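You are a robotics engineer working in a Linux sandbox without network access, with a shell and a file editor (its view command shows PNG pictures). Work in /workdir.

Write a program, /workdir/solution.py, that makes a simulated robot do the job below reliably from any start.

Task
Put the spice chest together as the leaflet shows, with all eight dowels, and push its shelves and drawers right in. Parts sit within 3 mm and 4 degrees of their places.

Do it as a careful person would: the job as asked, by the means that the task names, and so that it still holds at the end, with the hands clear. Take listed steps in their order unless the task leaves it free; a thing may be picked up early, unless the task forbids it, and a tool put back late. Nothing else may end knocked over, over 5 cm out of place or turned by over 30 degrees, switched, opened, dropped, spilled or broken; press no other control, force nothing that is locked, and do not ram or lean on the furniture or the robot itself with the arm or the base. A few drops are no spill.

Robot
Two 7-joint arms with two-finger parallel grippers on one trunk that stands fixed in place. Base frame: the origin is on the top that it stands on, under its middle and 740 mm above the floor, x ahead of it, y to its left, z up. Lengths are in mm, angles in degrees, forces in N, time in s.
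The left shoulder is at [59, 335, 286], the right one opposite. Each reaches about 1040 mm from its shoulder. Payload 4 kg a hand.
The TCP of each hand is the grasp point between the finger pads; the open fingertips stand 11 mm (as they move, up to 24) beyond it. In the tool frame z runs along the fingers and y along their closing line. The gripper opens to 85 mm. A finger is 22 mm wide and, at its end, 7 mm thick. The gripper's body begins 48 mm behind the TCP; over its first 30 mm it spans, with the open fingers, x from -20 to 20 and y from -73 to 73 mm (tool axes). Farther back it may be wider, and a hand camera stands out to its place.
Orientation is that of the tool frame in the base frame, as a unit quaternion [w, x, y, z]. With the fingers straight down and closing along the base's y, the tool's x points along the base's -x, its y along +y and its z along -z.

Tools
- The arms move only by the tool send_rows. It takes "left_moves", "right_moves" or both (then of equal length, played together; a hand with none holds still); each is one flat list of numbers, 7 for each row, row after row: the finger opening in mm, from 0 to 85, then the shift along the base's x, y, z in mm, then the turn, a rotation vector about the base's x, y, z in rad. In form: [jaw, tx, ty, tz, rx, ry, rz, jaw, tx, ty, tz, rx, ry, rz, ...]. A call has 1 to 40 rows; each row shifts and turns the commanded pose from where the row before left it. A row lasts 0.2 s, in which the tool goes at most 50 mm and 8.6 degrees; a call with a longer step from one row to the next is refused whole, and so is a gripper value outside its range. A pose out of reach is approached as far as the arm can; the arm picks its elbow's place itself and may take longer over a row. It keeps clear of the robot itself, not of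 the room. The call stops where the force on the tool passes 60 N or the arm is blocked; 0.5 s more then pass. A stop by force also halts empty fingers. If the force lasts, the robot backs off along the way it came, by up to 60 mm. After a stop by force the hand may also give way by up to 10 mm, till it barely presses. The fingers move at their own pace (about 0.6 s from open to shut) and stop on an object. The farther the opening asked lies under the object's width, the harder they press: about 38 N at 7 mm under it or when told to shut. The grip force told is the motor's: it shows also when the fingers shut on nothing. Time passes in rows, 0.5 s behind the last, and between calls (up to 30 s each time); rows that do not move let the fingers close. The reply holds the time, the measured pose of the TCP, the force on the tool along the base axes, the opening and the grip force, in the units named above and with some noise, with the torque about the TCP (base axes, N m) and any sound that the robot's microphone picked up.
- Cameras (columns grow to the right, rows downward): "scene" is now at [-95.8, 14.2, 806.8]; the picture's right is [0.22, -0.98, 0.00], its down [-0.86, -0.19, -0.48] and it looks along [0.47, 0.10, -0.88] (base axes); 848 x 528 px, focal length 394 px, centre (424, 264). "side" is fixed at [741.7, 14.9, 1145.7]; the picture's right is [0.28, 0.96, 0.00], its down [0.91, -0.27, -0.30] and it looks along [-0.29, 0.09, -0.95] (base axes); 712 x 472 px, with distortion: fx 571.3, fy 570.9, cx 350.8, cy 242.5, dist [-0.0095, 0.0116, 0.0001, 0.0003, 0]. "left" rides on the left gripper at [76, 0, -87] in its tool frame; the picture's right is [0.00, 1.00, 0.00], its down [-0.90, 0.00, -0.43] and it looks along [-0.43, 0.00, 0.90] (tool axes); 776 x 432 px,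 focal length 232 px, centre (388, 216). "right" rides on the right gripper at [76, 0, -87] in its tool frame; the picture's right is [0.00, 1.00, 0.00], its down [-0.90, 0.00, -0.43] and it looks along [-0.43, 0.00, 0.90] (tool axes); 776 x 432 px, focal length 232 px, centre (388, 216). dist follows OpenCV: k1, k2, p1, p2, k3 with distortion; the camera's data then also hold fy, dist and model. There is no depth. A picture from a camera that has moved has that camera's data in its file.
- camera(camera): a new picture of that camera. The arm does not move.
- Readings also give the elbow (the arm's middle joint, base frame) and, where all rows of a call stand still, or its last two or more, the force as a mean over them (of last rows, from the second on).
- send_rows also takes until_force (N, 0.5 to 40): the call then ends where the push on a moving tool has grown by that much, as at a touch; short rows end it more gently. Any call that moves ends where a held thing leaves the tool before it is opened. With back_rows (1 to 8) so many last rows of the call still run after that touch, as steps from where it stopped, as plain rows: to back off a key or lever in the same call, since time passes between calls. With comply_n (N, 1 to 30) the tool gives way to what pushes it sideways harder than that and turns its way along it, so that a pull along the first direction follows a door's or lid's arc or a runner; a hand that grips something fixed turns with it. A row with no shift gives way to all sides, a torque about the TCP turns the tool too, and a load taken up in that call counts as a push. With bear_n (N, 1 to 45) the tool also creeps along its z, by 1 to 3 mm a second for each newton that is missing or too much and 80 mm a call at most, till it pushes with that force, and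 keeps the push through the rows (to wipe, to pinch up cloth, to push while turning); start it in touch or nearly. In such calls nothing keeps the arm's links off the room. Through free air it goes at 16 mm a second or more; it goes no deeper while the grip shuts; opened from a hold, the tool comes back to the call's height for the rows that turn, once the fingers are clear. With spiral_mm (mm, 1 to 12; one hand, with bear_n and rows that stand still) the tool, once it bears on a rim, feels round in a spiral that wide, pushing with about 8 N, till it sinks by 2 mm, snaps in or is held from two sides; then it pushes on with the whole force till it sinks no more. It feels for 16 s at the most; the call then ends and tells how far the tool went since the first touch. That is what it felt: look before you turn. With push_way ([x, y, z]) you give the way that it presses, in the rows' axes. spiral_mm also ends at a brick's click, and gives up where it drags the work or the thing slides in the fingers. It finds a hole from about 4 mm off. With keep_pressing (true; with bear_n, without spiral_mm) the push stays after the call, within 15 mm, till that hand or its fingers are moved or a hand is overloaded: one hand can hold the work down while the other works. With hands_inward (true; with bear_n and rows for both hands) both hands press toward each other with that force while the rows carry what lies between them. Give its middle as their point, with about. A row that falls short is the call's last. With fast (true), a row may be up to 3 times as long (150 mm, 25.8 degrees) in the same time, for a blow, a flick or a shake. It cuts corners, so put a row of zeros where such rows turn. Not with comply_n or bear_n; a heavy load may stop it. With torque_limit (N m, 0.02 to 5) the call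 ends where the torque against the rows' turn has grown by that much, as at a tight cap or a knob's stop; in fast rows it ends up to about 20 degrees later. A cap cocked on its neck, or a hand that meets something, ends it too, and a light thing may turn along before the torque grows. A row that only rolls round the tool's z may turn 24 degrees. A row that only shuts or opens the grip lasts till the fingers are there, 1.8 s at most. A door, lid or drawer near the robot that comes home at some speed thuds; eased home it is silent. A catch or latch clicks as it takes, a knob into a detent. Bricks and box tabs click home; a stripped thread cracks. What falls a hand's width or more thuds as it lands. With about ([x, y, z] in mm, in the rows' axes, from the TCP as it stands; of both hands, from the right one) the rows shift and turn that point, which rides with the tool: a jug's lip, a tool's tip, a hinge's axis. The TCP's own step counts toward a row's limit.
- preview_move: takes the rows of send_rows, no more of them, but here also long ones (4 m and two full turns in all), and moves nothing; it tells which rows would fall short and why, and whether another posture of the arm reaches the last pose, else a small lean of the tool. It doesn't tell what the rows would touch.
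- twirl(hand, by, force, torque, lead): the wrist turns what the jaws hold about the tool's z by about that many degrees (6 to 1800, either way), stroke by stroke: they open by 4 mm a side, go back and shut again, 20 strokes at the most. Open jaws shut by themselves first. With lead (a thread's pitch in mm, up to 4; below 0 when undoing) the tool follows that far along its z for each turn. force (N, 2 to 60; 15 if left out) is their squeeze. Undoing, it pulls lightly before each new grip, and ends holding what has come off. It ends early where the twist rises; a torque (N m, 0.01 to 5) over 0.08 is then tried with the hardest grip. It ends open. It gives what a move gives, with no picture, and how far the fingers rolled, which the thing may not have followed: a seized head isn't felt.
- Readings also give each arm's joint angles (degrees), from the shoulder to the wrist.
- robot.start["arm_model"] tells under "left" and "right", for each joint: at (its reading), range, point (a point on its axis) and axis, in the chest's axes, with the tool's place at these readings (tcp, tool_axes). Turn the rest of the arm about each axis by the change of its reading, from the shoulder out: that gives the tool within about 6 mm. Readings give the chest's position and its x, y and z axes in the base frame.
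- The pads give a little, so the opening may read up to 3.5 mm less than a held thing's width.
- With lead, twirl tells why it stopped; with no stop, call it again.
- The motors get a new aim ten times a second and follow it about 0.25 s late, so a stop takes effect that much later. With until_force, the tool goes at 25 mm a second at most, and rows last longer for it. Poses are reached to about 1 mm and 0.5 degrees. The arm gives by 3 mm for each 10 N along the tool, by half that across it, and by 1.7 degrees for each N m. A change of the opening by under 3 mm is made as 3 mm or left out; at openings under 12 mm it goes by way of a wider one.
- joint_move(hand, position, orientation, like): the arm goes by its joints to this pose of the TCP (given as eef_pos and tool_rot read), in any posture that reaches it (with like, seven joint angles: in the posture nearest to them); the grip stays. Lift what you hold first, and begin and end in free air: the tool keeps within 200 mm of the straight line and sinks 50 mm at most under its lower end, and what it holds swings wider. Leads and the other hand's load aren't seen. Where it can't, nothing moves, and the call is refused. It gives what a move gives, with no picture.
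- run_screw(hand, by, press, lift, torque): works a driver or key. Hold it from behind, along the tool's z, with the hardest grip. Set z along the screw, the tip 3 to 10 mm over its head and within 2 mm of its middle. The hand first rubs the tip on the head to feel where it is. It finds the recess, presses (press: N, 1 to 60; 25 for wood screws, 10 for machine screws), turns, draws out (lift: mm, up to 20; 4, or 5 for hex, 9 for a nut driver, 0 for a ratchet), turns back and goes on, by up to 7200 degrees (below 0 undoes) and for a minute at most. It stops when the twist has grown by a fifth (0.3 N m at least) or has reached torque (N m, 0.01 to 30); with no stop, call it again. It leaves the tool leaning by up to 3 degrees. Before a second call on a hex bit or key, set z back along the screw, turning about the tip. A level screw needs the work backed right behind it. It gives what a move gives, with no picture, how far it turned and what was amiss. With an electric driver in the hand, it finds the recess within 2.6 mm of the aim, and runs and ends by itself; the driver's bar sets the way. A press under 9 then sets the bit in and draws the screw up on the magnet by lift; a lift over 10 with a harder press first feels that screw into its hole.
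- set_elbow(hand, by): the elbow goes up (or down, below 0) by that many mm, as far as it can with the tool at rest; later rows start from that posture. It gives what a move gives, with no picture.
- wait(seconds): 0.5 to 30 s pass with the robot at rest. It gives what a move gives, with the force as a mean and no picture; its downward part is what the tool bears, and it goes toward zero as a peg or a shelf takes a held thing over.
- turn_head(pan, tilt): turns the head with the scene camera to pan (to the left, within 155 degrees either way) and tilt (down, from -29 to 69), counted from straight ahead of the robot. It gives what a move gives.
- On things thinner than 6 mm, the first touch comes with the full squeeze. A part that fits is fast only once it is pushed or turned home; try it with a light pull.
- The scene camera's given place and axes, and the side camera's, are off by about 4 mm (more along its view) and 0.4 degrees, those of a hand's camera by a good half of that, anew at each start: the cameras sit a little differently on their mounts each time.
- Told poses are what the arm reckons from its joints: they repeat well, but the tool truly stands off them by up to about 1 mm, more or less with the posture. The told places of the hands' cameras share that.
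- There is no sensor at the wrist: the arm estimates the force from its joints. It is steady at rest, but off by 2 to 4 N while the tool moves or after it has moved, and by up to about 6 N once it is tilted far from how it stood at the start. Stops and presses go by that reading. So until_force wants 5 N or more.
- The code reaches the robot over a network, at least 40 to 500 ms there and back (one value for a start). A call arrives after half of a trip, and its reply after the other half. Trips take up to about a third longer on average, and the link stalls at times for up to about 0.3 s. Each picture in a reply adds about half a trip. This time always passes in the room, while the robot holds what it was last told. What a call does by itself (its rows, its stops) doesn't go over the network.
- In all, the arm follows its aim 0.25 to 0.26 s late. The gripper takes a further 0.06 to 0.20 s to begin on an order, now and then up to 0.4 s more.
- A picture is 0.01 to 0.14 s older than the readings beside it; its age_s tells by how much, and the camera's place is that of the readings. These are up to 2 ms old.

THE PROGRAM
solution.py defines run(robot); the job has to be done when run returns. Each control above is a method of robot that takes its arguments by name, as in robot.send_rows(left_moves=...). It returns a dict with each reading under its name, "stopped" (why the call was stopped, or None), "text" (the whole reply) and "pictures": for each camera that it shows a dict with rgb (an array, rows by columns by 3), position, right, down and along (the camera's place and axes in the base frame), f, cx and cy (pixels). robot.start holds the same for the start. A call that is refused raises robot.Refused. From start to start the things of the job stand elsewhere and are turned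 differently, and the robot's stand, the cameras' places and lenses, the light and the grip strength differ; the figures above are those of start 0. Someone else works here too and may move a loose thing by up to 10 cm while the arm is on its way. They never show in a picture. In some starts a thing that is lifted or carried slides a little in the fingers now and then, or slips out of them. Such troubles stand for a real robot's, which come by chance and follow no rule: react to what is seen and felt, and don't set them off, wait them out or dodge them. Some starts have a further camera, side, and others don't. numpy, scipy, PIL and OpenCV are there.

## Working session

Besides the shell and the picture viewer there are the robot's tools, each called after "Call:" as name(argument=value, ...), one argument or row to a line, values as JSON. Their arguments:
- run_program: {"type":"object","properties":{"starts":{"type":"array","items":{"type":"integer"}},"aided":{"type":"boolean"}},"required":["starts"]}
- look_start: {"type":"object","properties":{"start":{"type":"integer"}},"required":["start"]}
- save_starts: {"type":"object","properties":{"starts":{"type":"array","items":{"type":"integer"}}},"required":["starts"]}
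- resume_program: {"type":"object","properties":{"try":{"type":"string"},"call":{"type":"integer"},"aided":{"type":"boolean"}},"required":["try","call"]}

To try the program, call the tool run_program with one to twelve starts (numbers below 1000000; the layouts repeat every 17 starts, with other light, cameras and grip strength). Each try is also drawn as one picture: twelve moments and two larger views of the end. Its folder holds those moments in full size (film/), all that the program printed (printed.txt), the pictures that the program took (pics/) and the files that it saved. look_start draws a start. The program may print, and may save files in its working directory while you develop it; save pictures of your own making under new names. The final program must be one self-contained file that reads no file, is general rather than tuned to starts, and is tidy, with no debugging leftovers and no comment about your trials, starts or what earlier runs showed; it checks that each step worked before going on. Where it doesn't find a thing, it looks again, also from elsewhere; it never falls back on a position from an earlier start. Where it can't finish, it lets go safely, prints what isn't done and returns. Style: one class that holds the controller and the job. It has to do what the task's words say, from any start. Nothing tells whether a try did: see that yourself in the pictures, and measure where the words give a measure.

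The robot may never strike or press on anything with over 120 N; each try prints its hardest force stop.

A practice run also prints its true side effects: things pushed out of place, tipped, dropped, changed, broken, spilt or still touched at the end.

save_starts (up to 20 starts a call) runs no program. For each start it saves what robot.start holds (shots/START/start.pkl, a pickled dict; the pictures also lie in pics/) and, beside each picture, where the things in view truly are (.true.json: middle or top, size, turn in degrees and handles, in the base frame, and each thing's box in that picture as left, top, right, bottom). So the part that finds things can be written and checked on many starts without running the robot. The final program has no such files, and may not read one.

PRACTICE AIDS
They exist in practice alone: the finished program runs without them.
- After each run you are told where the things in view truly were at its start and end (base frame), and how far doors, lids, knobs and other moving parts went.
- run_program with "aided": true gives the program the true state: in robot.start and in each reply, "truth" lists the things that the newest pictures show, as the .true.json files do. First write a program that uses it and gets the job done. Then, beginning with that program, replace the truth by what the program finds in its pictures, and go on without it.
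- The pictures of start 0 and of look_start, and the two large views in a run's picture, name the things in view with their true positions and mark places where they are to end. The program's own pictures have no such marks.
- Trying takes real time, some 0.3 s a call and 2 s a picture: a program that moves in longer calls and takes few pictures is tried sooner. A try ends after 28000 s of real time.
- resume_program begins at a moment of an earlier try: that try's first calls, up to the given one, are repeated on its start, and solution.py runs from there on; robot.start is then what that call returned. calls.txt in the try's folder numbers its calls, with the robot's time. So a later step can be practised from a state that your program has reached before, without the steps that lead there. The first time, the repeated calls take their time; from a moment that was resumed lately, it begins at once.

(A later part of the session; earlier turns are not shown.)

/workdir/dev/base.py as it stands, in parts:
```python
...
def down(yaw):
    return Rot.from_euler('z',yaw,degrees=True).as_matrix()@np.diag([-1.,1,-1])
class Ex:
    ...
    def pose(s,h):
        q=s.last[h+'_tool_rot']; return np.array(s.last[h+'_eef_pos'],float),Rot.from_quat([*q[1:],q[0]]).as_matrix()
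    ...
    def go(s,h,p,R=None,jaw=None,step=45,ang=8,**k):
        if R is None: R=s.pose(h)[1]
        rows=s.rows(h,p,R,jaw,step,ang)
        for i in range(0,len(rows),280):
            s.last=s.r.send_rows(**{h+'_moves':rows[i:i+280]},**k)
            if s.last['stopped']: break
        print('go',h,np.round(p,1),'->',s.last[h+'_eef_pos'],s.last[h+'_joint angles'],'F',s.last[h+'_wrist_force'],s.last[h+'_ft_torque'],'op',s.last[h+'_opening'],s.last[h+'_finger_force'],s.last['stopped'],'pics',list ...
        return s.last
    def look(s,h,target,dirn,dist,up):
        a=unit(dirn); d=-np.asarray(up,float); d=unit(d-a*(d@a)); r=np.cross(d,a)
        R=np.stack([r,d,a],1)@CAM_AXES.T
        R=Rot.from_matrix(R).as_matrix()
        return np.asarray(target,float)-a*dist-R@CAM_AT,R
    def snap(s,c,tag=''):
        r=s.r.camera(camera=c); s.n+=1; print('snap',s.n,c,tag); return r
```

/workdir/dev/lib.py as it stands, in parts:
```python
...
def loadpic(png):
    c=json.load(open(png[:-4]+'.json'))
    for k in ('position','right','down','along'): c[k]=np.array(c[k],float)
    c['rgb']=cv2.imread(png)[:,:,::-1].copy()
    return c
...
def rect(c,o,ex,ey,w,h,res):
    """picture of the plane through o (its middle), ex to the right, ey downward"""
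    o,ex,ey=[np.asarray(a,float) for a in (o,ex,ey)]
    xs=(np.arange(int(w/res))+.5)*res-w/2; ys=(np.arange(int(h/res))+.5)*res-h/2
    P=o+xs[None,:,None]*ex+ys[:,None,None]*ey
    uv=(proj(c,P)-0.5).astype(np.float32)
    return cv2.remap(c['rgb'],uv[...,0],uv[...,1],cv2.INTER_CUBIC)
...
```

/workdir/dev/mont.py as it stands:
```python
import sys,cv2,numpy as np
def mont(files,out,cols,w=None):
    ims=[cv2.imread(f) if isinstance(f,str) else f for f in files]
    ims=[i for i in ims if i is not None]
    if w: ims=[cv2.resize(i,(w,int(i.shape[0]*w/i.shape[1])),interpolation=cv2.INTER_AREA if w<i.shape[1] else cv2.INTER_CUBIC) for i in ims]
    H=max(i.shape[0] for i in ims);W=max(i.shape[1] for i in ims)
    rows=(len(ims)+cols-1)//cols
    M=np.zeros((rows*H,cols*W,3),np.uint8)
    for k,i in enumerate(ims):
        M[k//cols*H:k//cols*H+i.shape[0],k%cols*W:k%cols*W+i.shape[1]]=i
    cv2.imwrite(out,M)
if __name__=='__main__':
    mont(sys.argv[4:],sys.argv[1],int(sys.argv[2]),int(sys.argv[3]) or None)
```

View /tmp/a.png

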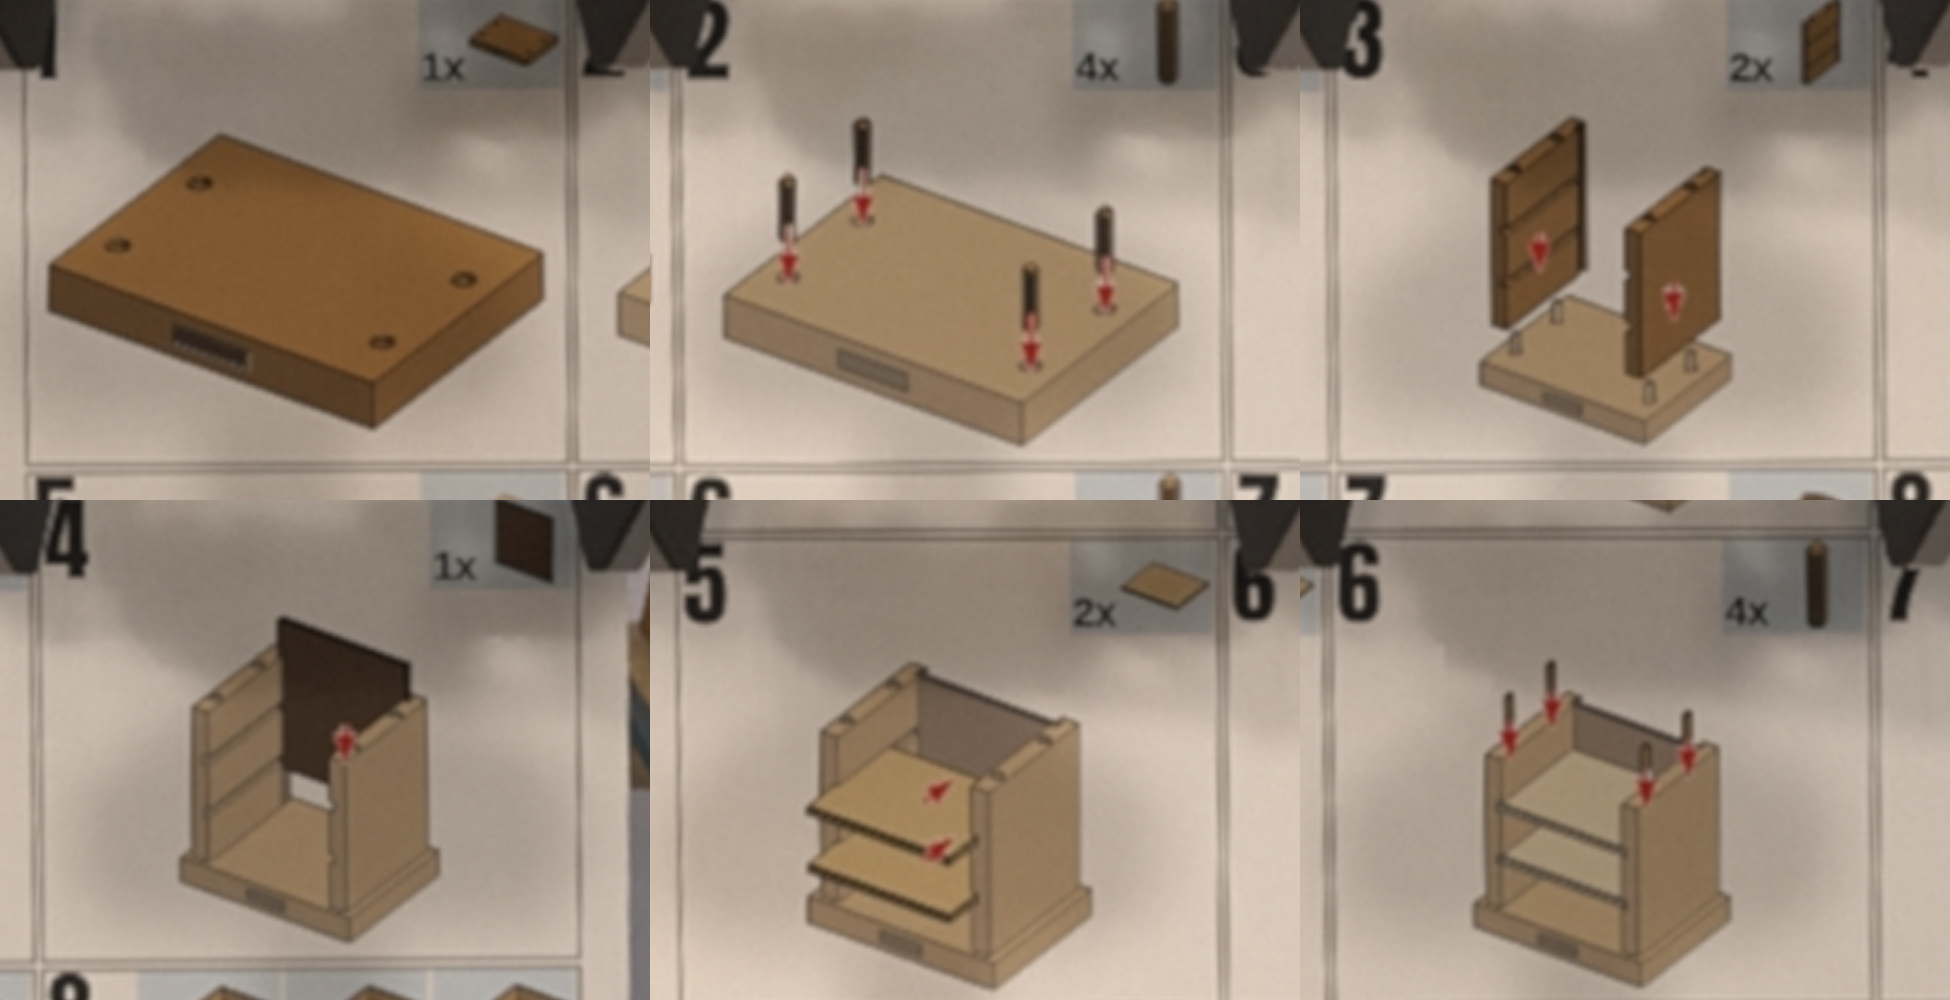

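View /tmp/b.png

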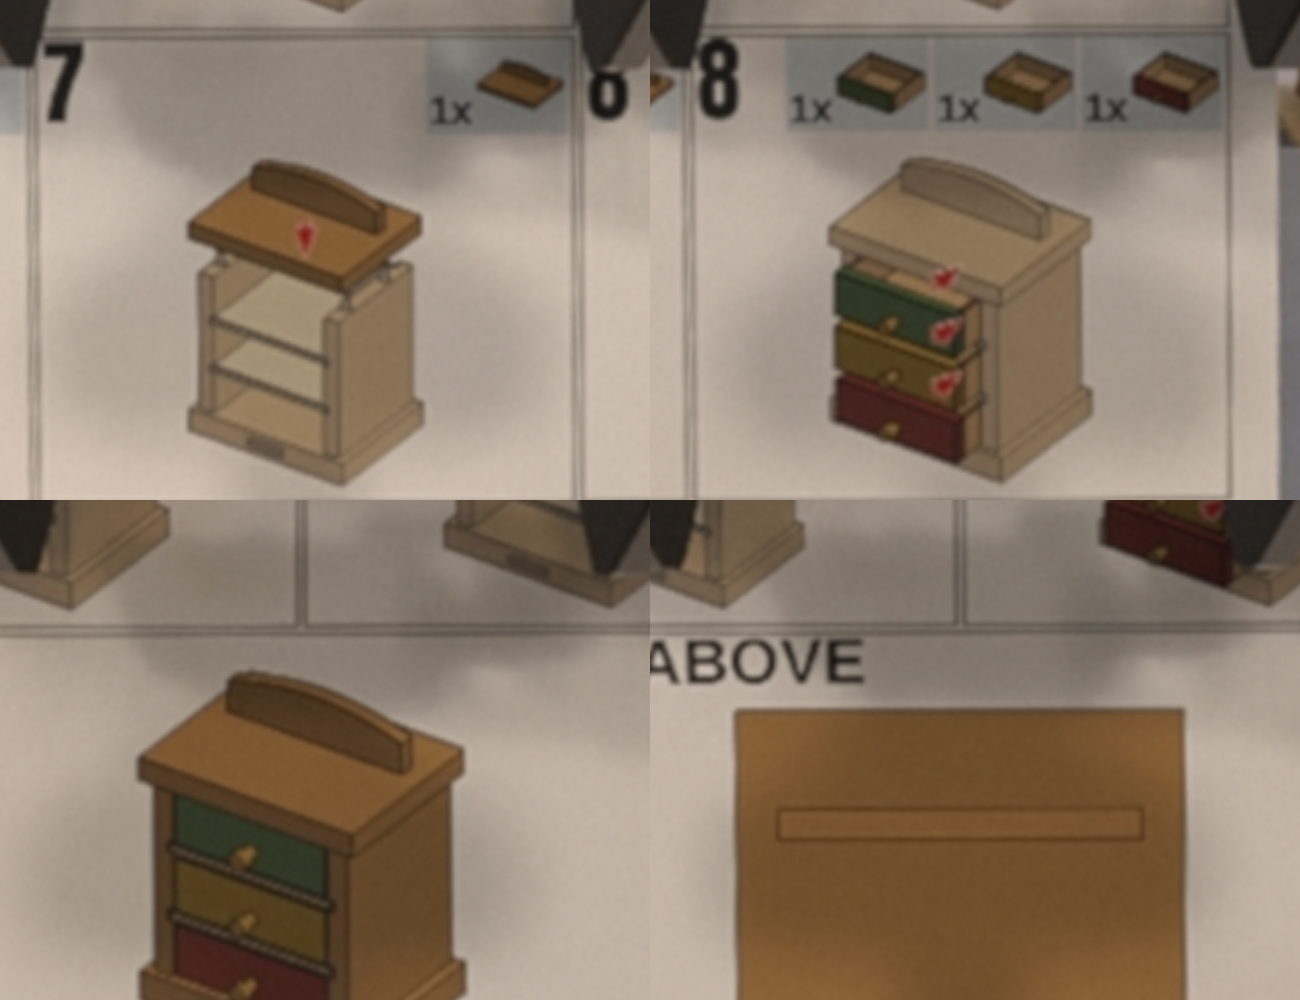

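```bash
cd /workdir; cat > /tmp/body.py <<'E'
def T(robot,name,i=0): return [t for t in robot.start['truth'] if t['name']==name][i]
def run(robot):
    e=Ex(robot)
    def view(h,t,az,el,dist,via=True):
        a=np.radians(az); b=np.radians(el); d=np.array([np.cos(a)*np.cos(b),np.sin(a)*np.cos(b),-np.sin(b)])
        p,R=e.look(h,t,d,dist,[-np.cos(a)*np.sin(b),-np.sin(a)*np.sin(b),-np.cos(b)])
        q=e.pose(h)[0]
        if via:
            e.go(h,[q[0],q[1],max(q[2],240)]); e.go(h,[p[0],p[1],max(p[2],240)],R)
        e.go(h,p,R); e.snap(h,(t,az,el))
    pl=np.array(T(robot,'chest plinth')['centre']); pl[2]=26
    view('left',pl,0,75,170); view('left',pl,90,75,170); view('left',pl,156,45,190)
    view('left',[560,235,30],60,75,170); view('left',[560,235,20],140,40,190)
    view('left',[684,416,30],61,80,190)
    e.go('left',[500,350,330],down(40))
    s=(np.array(T(robot,'chest side',0)['centre'])+T(robot,'chest side',1)['centre'])/2; s[2]=156
    view('right',s,40,70,150); view('right',s,130,75,150); view('right',s-[0,0,40],130,40,210)
    view('right',[438,-126,30],53,70,160); view('right',[438,-126,20],143,45,180)
    view('right',[174,-226,116],134,65,210);view('right',[174,-226,116],44,75,210)
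    e.go('right',[450,-300,300],down(0))
    for j in (85,60,40,20,8,0):
        e.go('right',[450,-300,300],jaw=j);e.snap('right',j)
E
cat dev/base.py /tmp/body.py > solution.py
```

```text
(no output)
```

Call:
run_program(
  starts=[1],
  aided=true,
)

```text
start 1: the program ran to its end; ended at 79 s after 66 calls; force stops 0; side effects: none; picture: runs/003_start1/film.png
truly, at the start (base frame, mm): chest plinth middle [413.0, 121.0, 13.0], turned 66.0 degrees; chest side middle [265.0, -74.0, 82.0], turned 40.0 degrees; chest side middle [320.0, -27.0, 82.0], turned -140.0 degrees; chest back middle [131.0, -182.0, 82.0], turned 44.0 degrees; chest shelf middle [214.0, -268.0, 62.0], turned 44.0 degrees; chest shelf middle [174.0, -226.0, 62.0], turned 44.0 degrees; fluted dowel middle [423.0, -183.0, 26.0], turned 53.0 degrees; fluted dowel middle [445.0, -154.0, 26.0], turned 53.0 degrees; fluted dowel middle [467.0, -125.0, 26.0], turned 53.0 degrees; fluted dowel middle [488.0, -96.0, 26.0], turned 53.0 degrees; fluted dowel middle [388.0, -156.0, 26.0], turned 53.0 degrees; fluted dowel middle [410.0, -127.0, 26.0], turned 53.0 degrees; fluted dowel middle [431.0, -99.0, 26.0], turned 53.0 degrees; fluted dowel middle [453.0, -70.0, 26.0], turned 53.0 degrees; chest top middle [684.0, 416.0, 27.0], turned 61.0 degrees; spice drawer middle [786.0, 210.0, 21.0], turned -57.0 degrees
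truly, at the end (base frame, mm): chest plinth middle [413.0, 121.0, 13.0], turned 66.0 degrees; chest side middle [265.0, -74.0, 82.0], turned 40.0 degrees; chest side middle [320.0, -27.0, 82.0], turned -140.0 degrees; chest back middle [131.0, -182.0, 82.0], turned 44.0 degrees; chest shelf middle [214.0, -268.0, 62.0], turned 44.0 degrees; chest shelf middle [174.0, -226.0, 62.0], turned 44.0 degrees; fluted dowel middle [423.0, -183.0, 26.0], turned 53.0 degrees; fluted dowel middle [445.0, -154.0, 26.0], turned 53.0 degrees; fluted dowel middle [467.0, -125.0, 26.0], turned 53.0 degrees; fluted dowel middle [488.0, -96.0, 26.0], turned 53.0 degrees; fluted dowel middle [388.0, -156.0, 26.0], turned 53.0 degrees; fluted dowel middle [410.0, -127.0, 26.0], turned 53.0 degrees; fluted dowel middle [431.0, -99.0, 26.0], turned 53.0 degrees; fluted dowel middle [453.0, -70.0, 26.0], turned 53.0 degrees; chest top middle [684.0, 416.0, 27.0], turned 61.0 degrees; spice drawer middle [786.0, 210.0, 21.0], turned -57.0 degrees
4, 237.0] [-9.4, 77.9, -121.4, 89.7, 71.2, 117.2, 175.2] F [1.8, 0.3, 1.5] [-0.07, 0.13, 0.15] op 85.1 0.0 None pics []
snap 11 right ([438, -126, 20], 143, 45)
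go right [ 449.4 -125.4  240. ] -> [449.1, -125.3, 240.2] [-9.4, 77.6, -121.6, 89.3, 70.9, 117.3, 175.3] F [0.8, 0.2, 0.0] [0.0, 0.06, 0.02] op 85.1 0.1 None pics []
go right [ 183.4 -235.7  240. ] -> [184.1, -236.5, 240.4] [-9.5, 64.5, -143.8, 132.8, 33.5, 104.7, 170.1] F [2.0, 0.9, 0.7] [-0.09, 0.23, 0.02] op 85.1 0.0 None pics []
go right [ 183.4 -235.7  218.7] -> [182.4, -235.6, 218.5] [-8.6, 66.6, -141.7, 135.9, 35.3, 102.5, 168.7] F [1.0, 0.3, 3.1] [-0.08, 0.11, 0.13] op 85.1 0.0 None pics []
snap 12 right ([174, -226, 116], 134, 65)
go right [ 182.4 -235.6  240. ] -> [182.5, -235.4, 240.5] [-9.1, 65.0, -143.9, 132.6, 33.3, 104.7, 169.7] F [-0.8, -0.1, 2.0] [-0.09, -0.17, -0.01] op 85.1 0.1 None pics []
go right [ 177.3 -222.9  240. ] -> [177.7, -223.3, 240.0] [-29.6, 43.2, -117.4, 126.5, 28.7, 85.1, 121.5] F [1.7, 1.0, 1.7] [-0.16, 0.11, 0.1] op 85.1 0.1 None pics []
go right [ 177.3 -222.9  219.5] -> [177.7, -223.1, 219.9] [-27.9, 43.3, -114.5, 129.3, 30.8, 81.5, 120.2] F [1.7, 1.5, 3.0] [-0.2, 0.24, 0.15] op 85.1 0.0 None pics []
snap 13 right ([174, -226, 116], 44, 75)
go right [ 450 -300  300] -> [449.9, -300.7, 298.9] [-44.7, 49.6, -102.1, 92.7, 48.5, 96.9, 124.8] F [-2.2, 1.8, 1.8] [-0.37, -0.25, 0.06] op 85.1 0.1 None pics []
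go right [ 450 -300  300] -> [450.3, -299.1, 300.7] [-44.4, 49.4, -102.1, 92.5, 48.5, 97.0, 124.8] F [-1.5, 0.9, 1.0] [-0.21, -0.2, 0.02] op 85.1 0.1 None pics []
snap 14 right 85
go right [ 450 -300  300] -> [450.2, -300.0, 300.6] [-44.6, 49.5, -102.2, 92.5, 48.5, 97.0, 124.9] F [-1.1, 1.0, 1.2] [-0.21, -0.1, 0.03] op 60.0 0.1 None pics []
snap 15 right 60
go right [ 450 -300  300] -> [449.4, -300.0, 299.0] [-44.6, 49.5, -102.1, 92.8, 48.5, 96.8, 124.8] F [-0.2, 1.0, 1.8] [-0.17, -0.02, 0.07] op 40.1 0.0 None pics []
snap 16 right 40
go right [ 450 -300  300] -> [450.5, -299.8, 300.2] [-44.5, 49.5, -102.1, 92.5, 48.5, 97.0, 124.9] F [-1.5, 0.9, 1.0] [-0.22, -0.2, 0.03] op 19.9 0.0 None pics []
snap 17 right 20
go right [ 450 -300  300] -> [449.4, -299.8, 300.3] [-44.6, 49.4, -102.2, 92.7, 48.4, 96.9, 124.8] F [-1.1, 1.2, 1.2] [-0.21, -0.15, 0.02] op 8.4 0.0 None pics []
snap 18 right 8
go right [ 450 -300  300] -> [450.5, -300.4, 300.3] [-44.6, 49.5, -102.1, 92.5, 48.5, 97.0, 125.0] F [-1.7, 1.5, 1.0] [-0.3, -0.26, 0.02] op 0.0 27.1 None pics []
snap 19 right 0
```

```bash
cd /workdir; ls runs/003_start1/pics | grep png | tr '\n' ' '; F=$(ls runs/003_start1/pics/0*.png | grep -v 000_); python3 dev/mont.py /tmp/a.png 2 970 $(echo $F | cut -d' ' -f1-6); python3 dev/mont.py /tmp/b.png 2 970 $(echo $F | cut -d' ' -f7-14)
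```

```text
000_left.png 000_right.png 000_scene.png 000_side.png 004_left.png 009_left.png 014_left.png 019_left.png 024_left.png 029_left.png 035_right.png 040_right.png 044_right.png 049_right.png 054_right.png 058_right.png 063_right.png 067_right.png 069_right.png 071_right.png 073_right.png 076_right.png 078_right.png 
```

View /tmp/a.png

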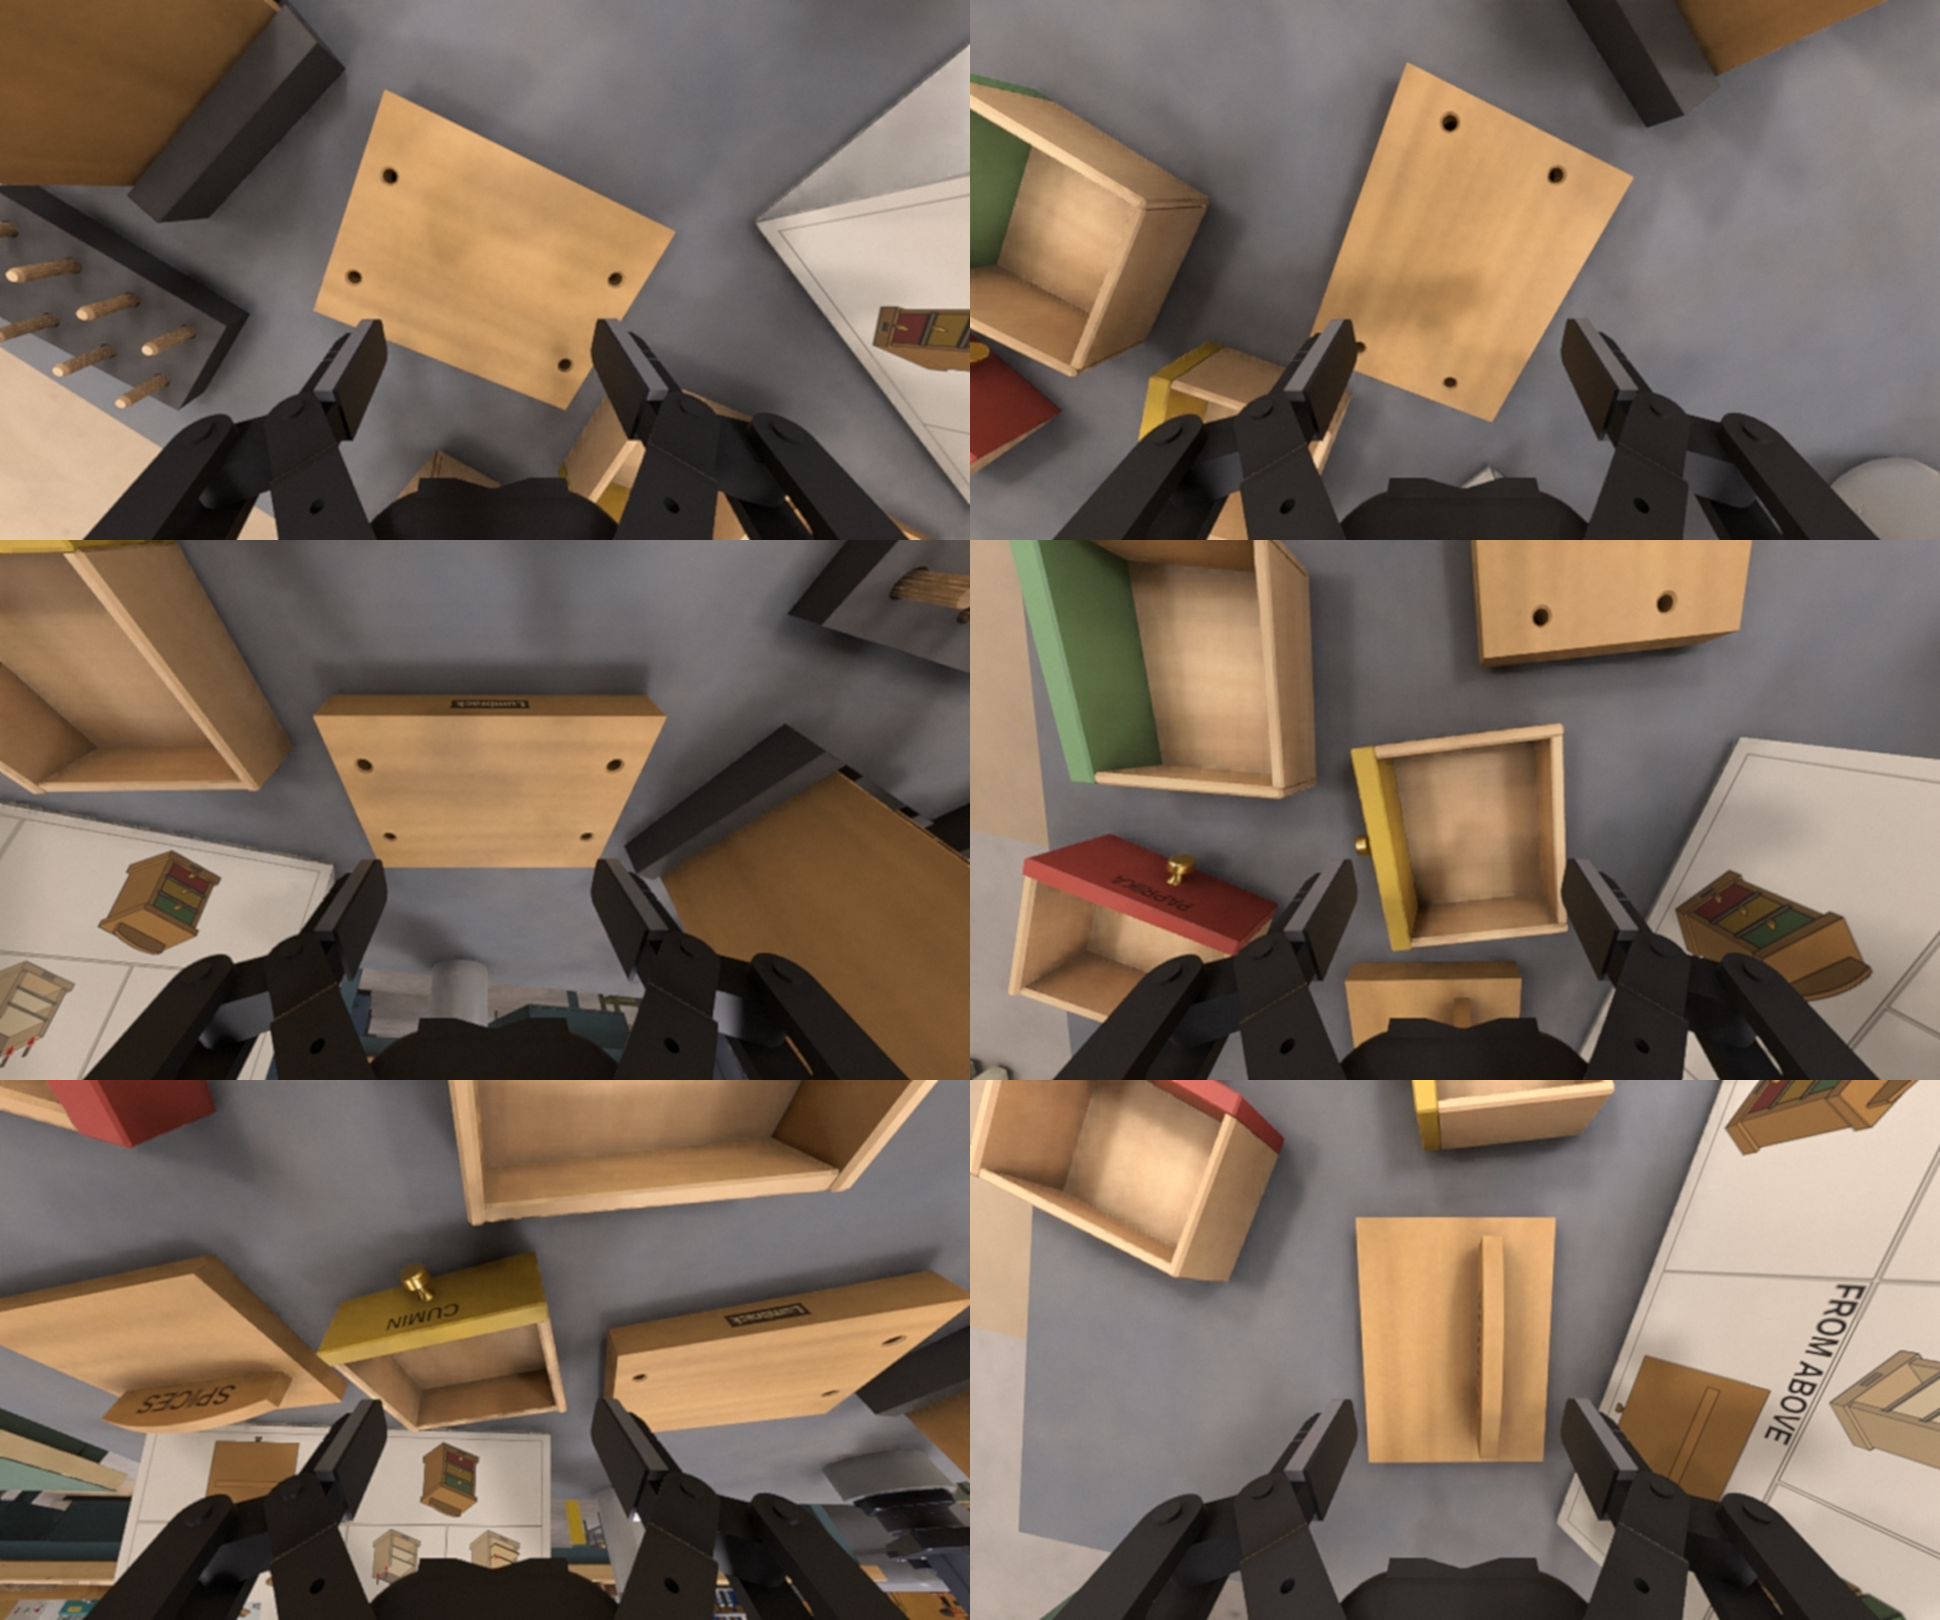

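View /tmp/b.png

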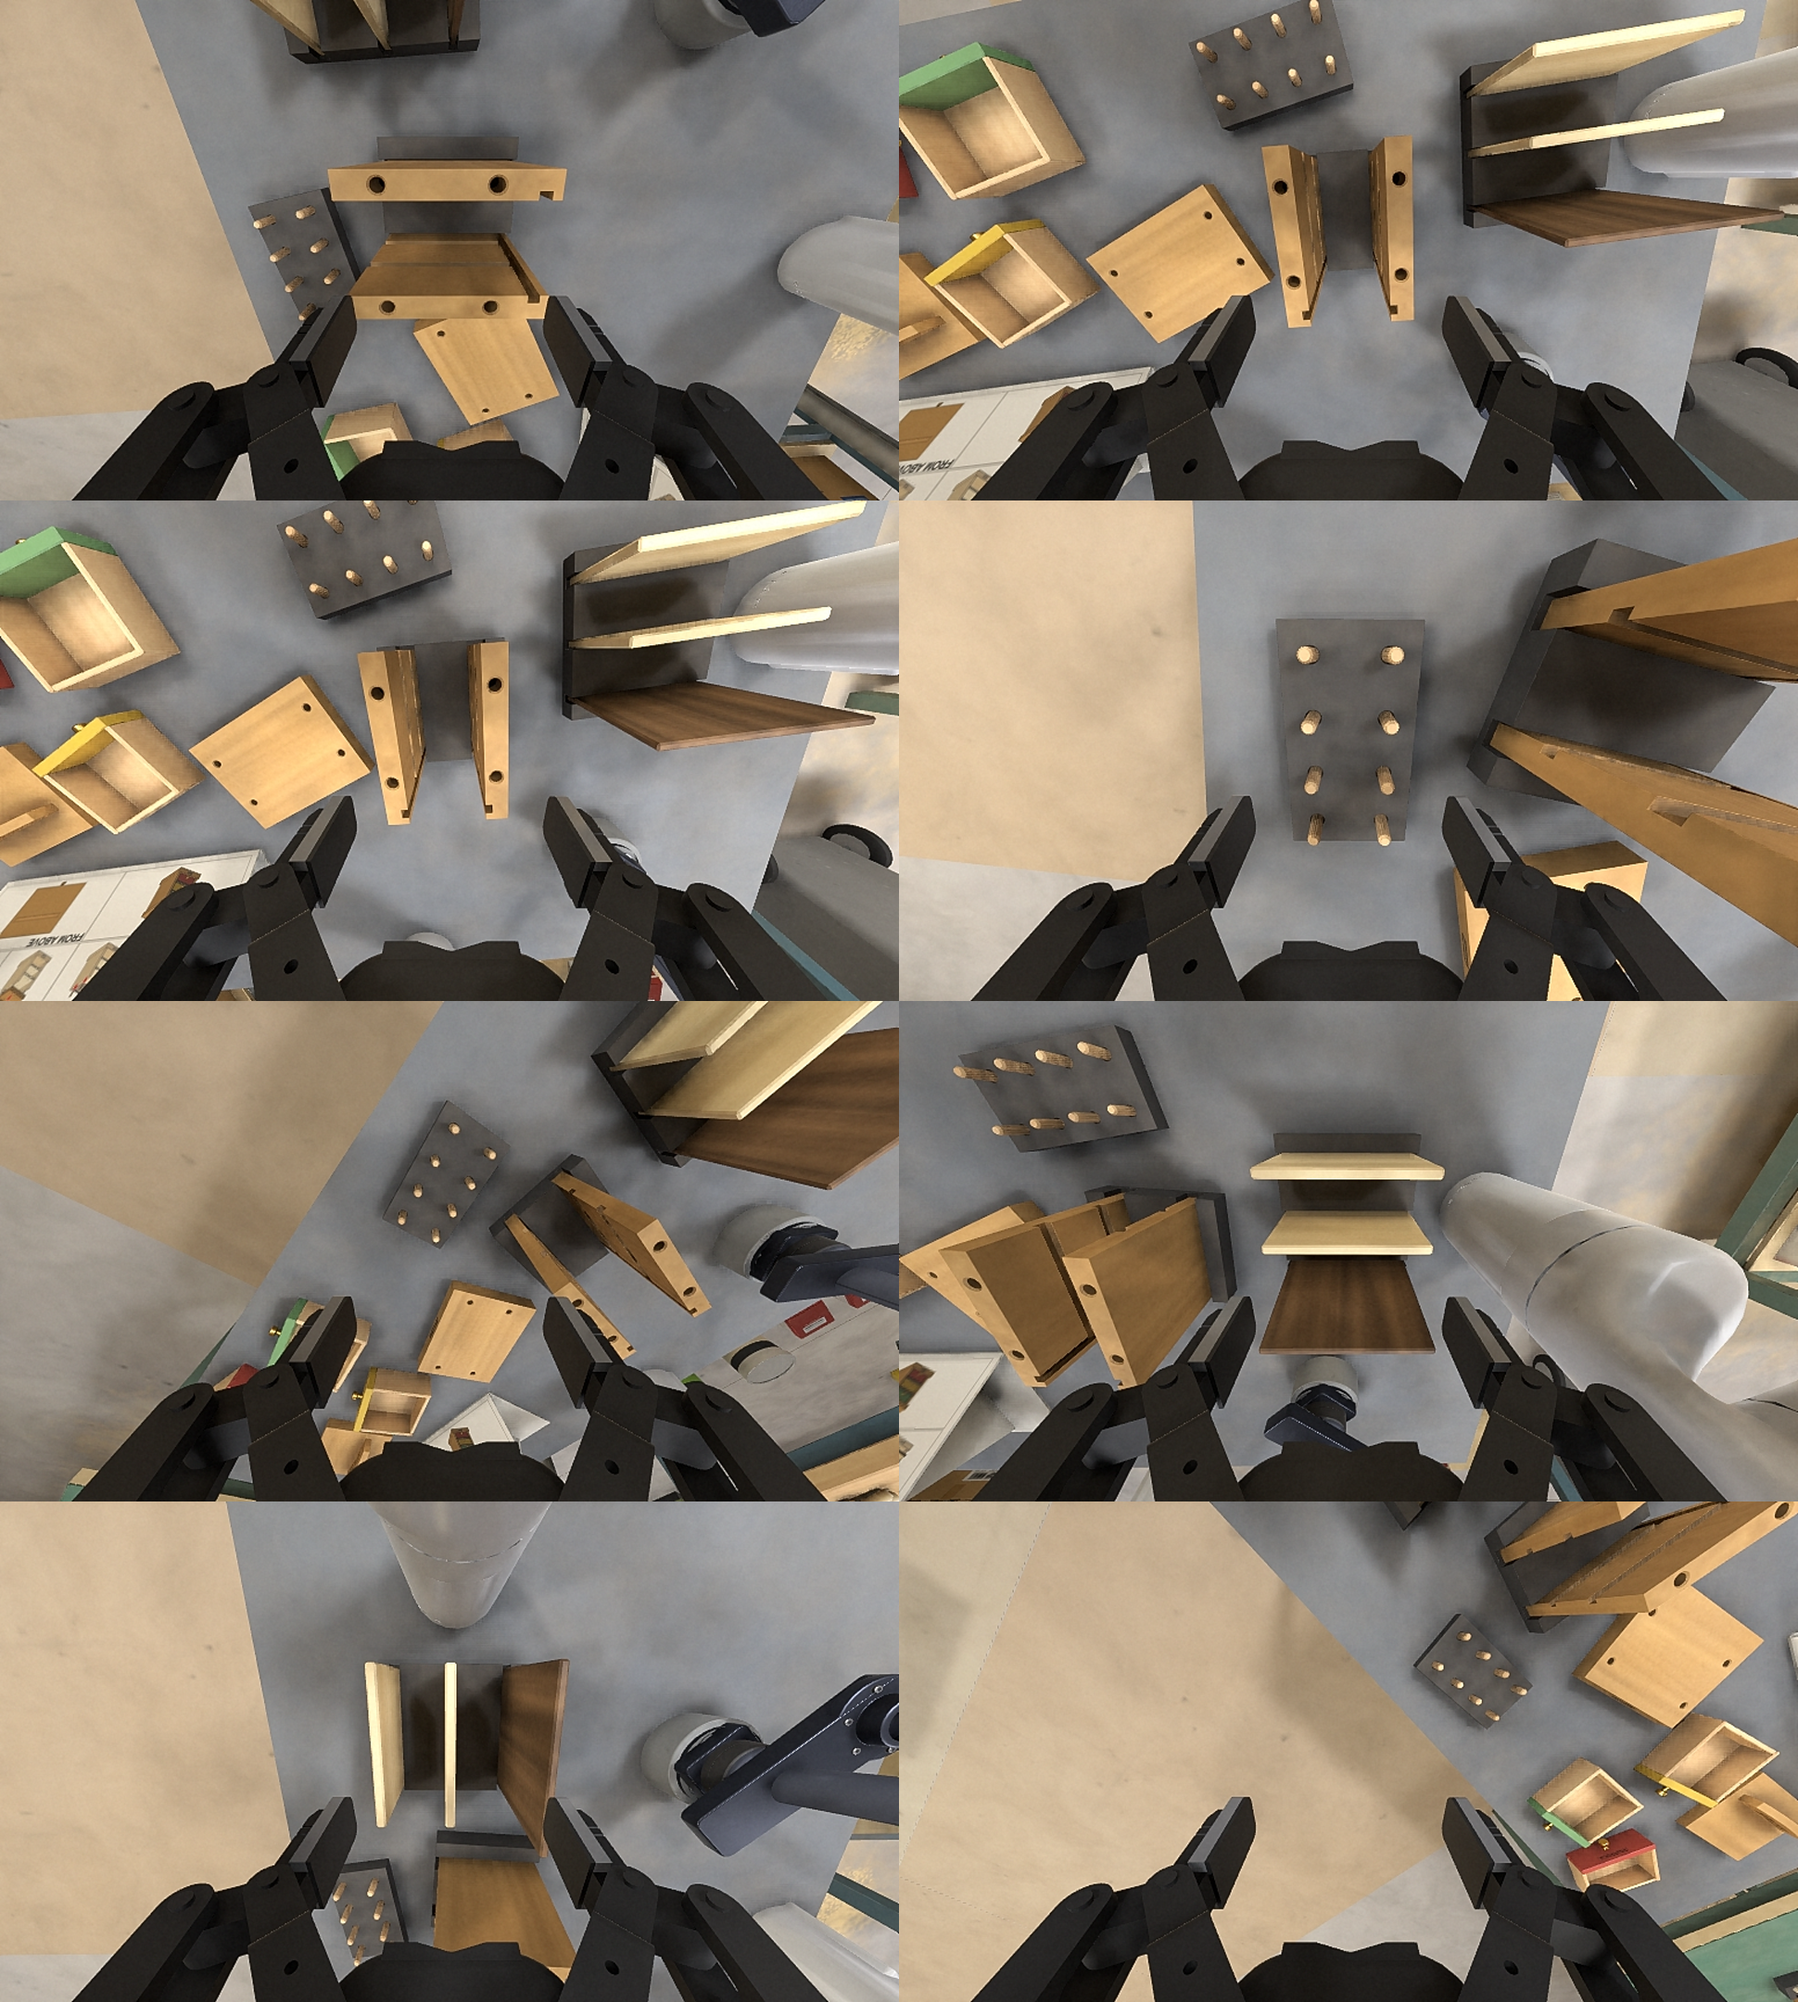

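```bash
cd /workdir/dev; cat >> lib.py <<'E'
def grid(img,w,h,res,step=10):
    img=np.ascontiguousarray(img)
    H,W=img.shape[:2]
    for x in np.arange(-(w//2//step)*step,w/2,step):
        u=int(round((x+w/2)/res)); cv2.line(img,(u,0),(u,8),(0,255,255),1); cv2.line(img,(u,H-8),(u,H),(0,255,255),1); cv2.putText(img,str(int(x)),(u-10,22),0,.4,(0,255,255),1)
    for y in np.arange(-(h//2//step)*step,h/2,step):
        v=int(round((y+h/2)/res)); cv2.line(img,(0,v),(8,v),(0,255,255),1); cv2.line(img,(W-8,v),(W,v),(0,255,255),1); cv2.putText(img,str(int(y)),(10,v+4),0,.4,(0,255,255),1)
    return img
def ax(yaw):
    a=np.radians(yaw); return np.array([np.cos(a),np.sin(a),0]),np.array([-np.sin(a),np.cos(a),0])
E
python3 - <<'E'
from lib import *
from mont import mont
P=lambda n:loadpic(glob.glob(f'../runs/003_start1/pics/{n:03d}_*.png')[0])
ims=[]
x,y=ax(66); ims.append(grid(rect(P(4),[413,121,26],x,-y,190,150,.2),190,150,.2))
x,y=ax(40); ims.append(grid(rect(P(35),[265,-74,156],y,x,136,30,.14),136,30,.14))
ims[-1]=np.vstack([ims[-1],grid(rect(P(40),[265,-74,156],y,x,136,30,.14),136,30,.14),grid(rect(P(40),[320,-27,156],y,x,136,30,.14),136,30,.14)])
x,y=ax(61); ims.append(grid(rect(P(29),[684,416,16],x,-y,190,150,.2),190,150,.2))
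x,y=ax(53); ims.append(grid(rect(P(49),[438,-126,43],x,-y,190,150,.2),190,150,.2))
mont([i[:,:,::-1] for i in ims],'/tmp/a.png',2)
E
```

```text
(no output)
```

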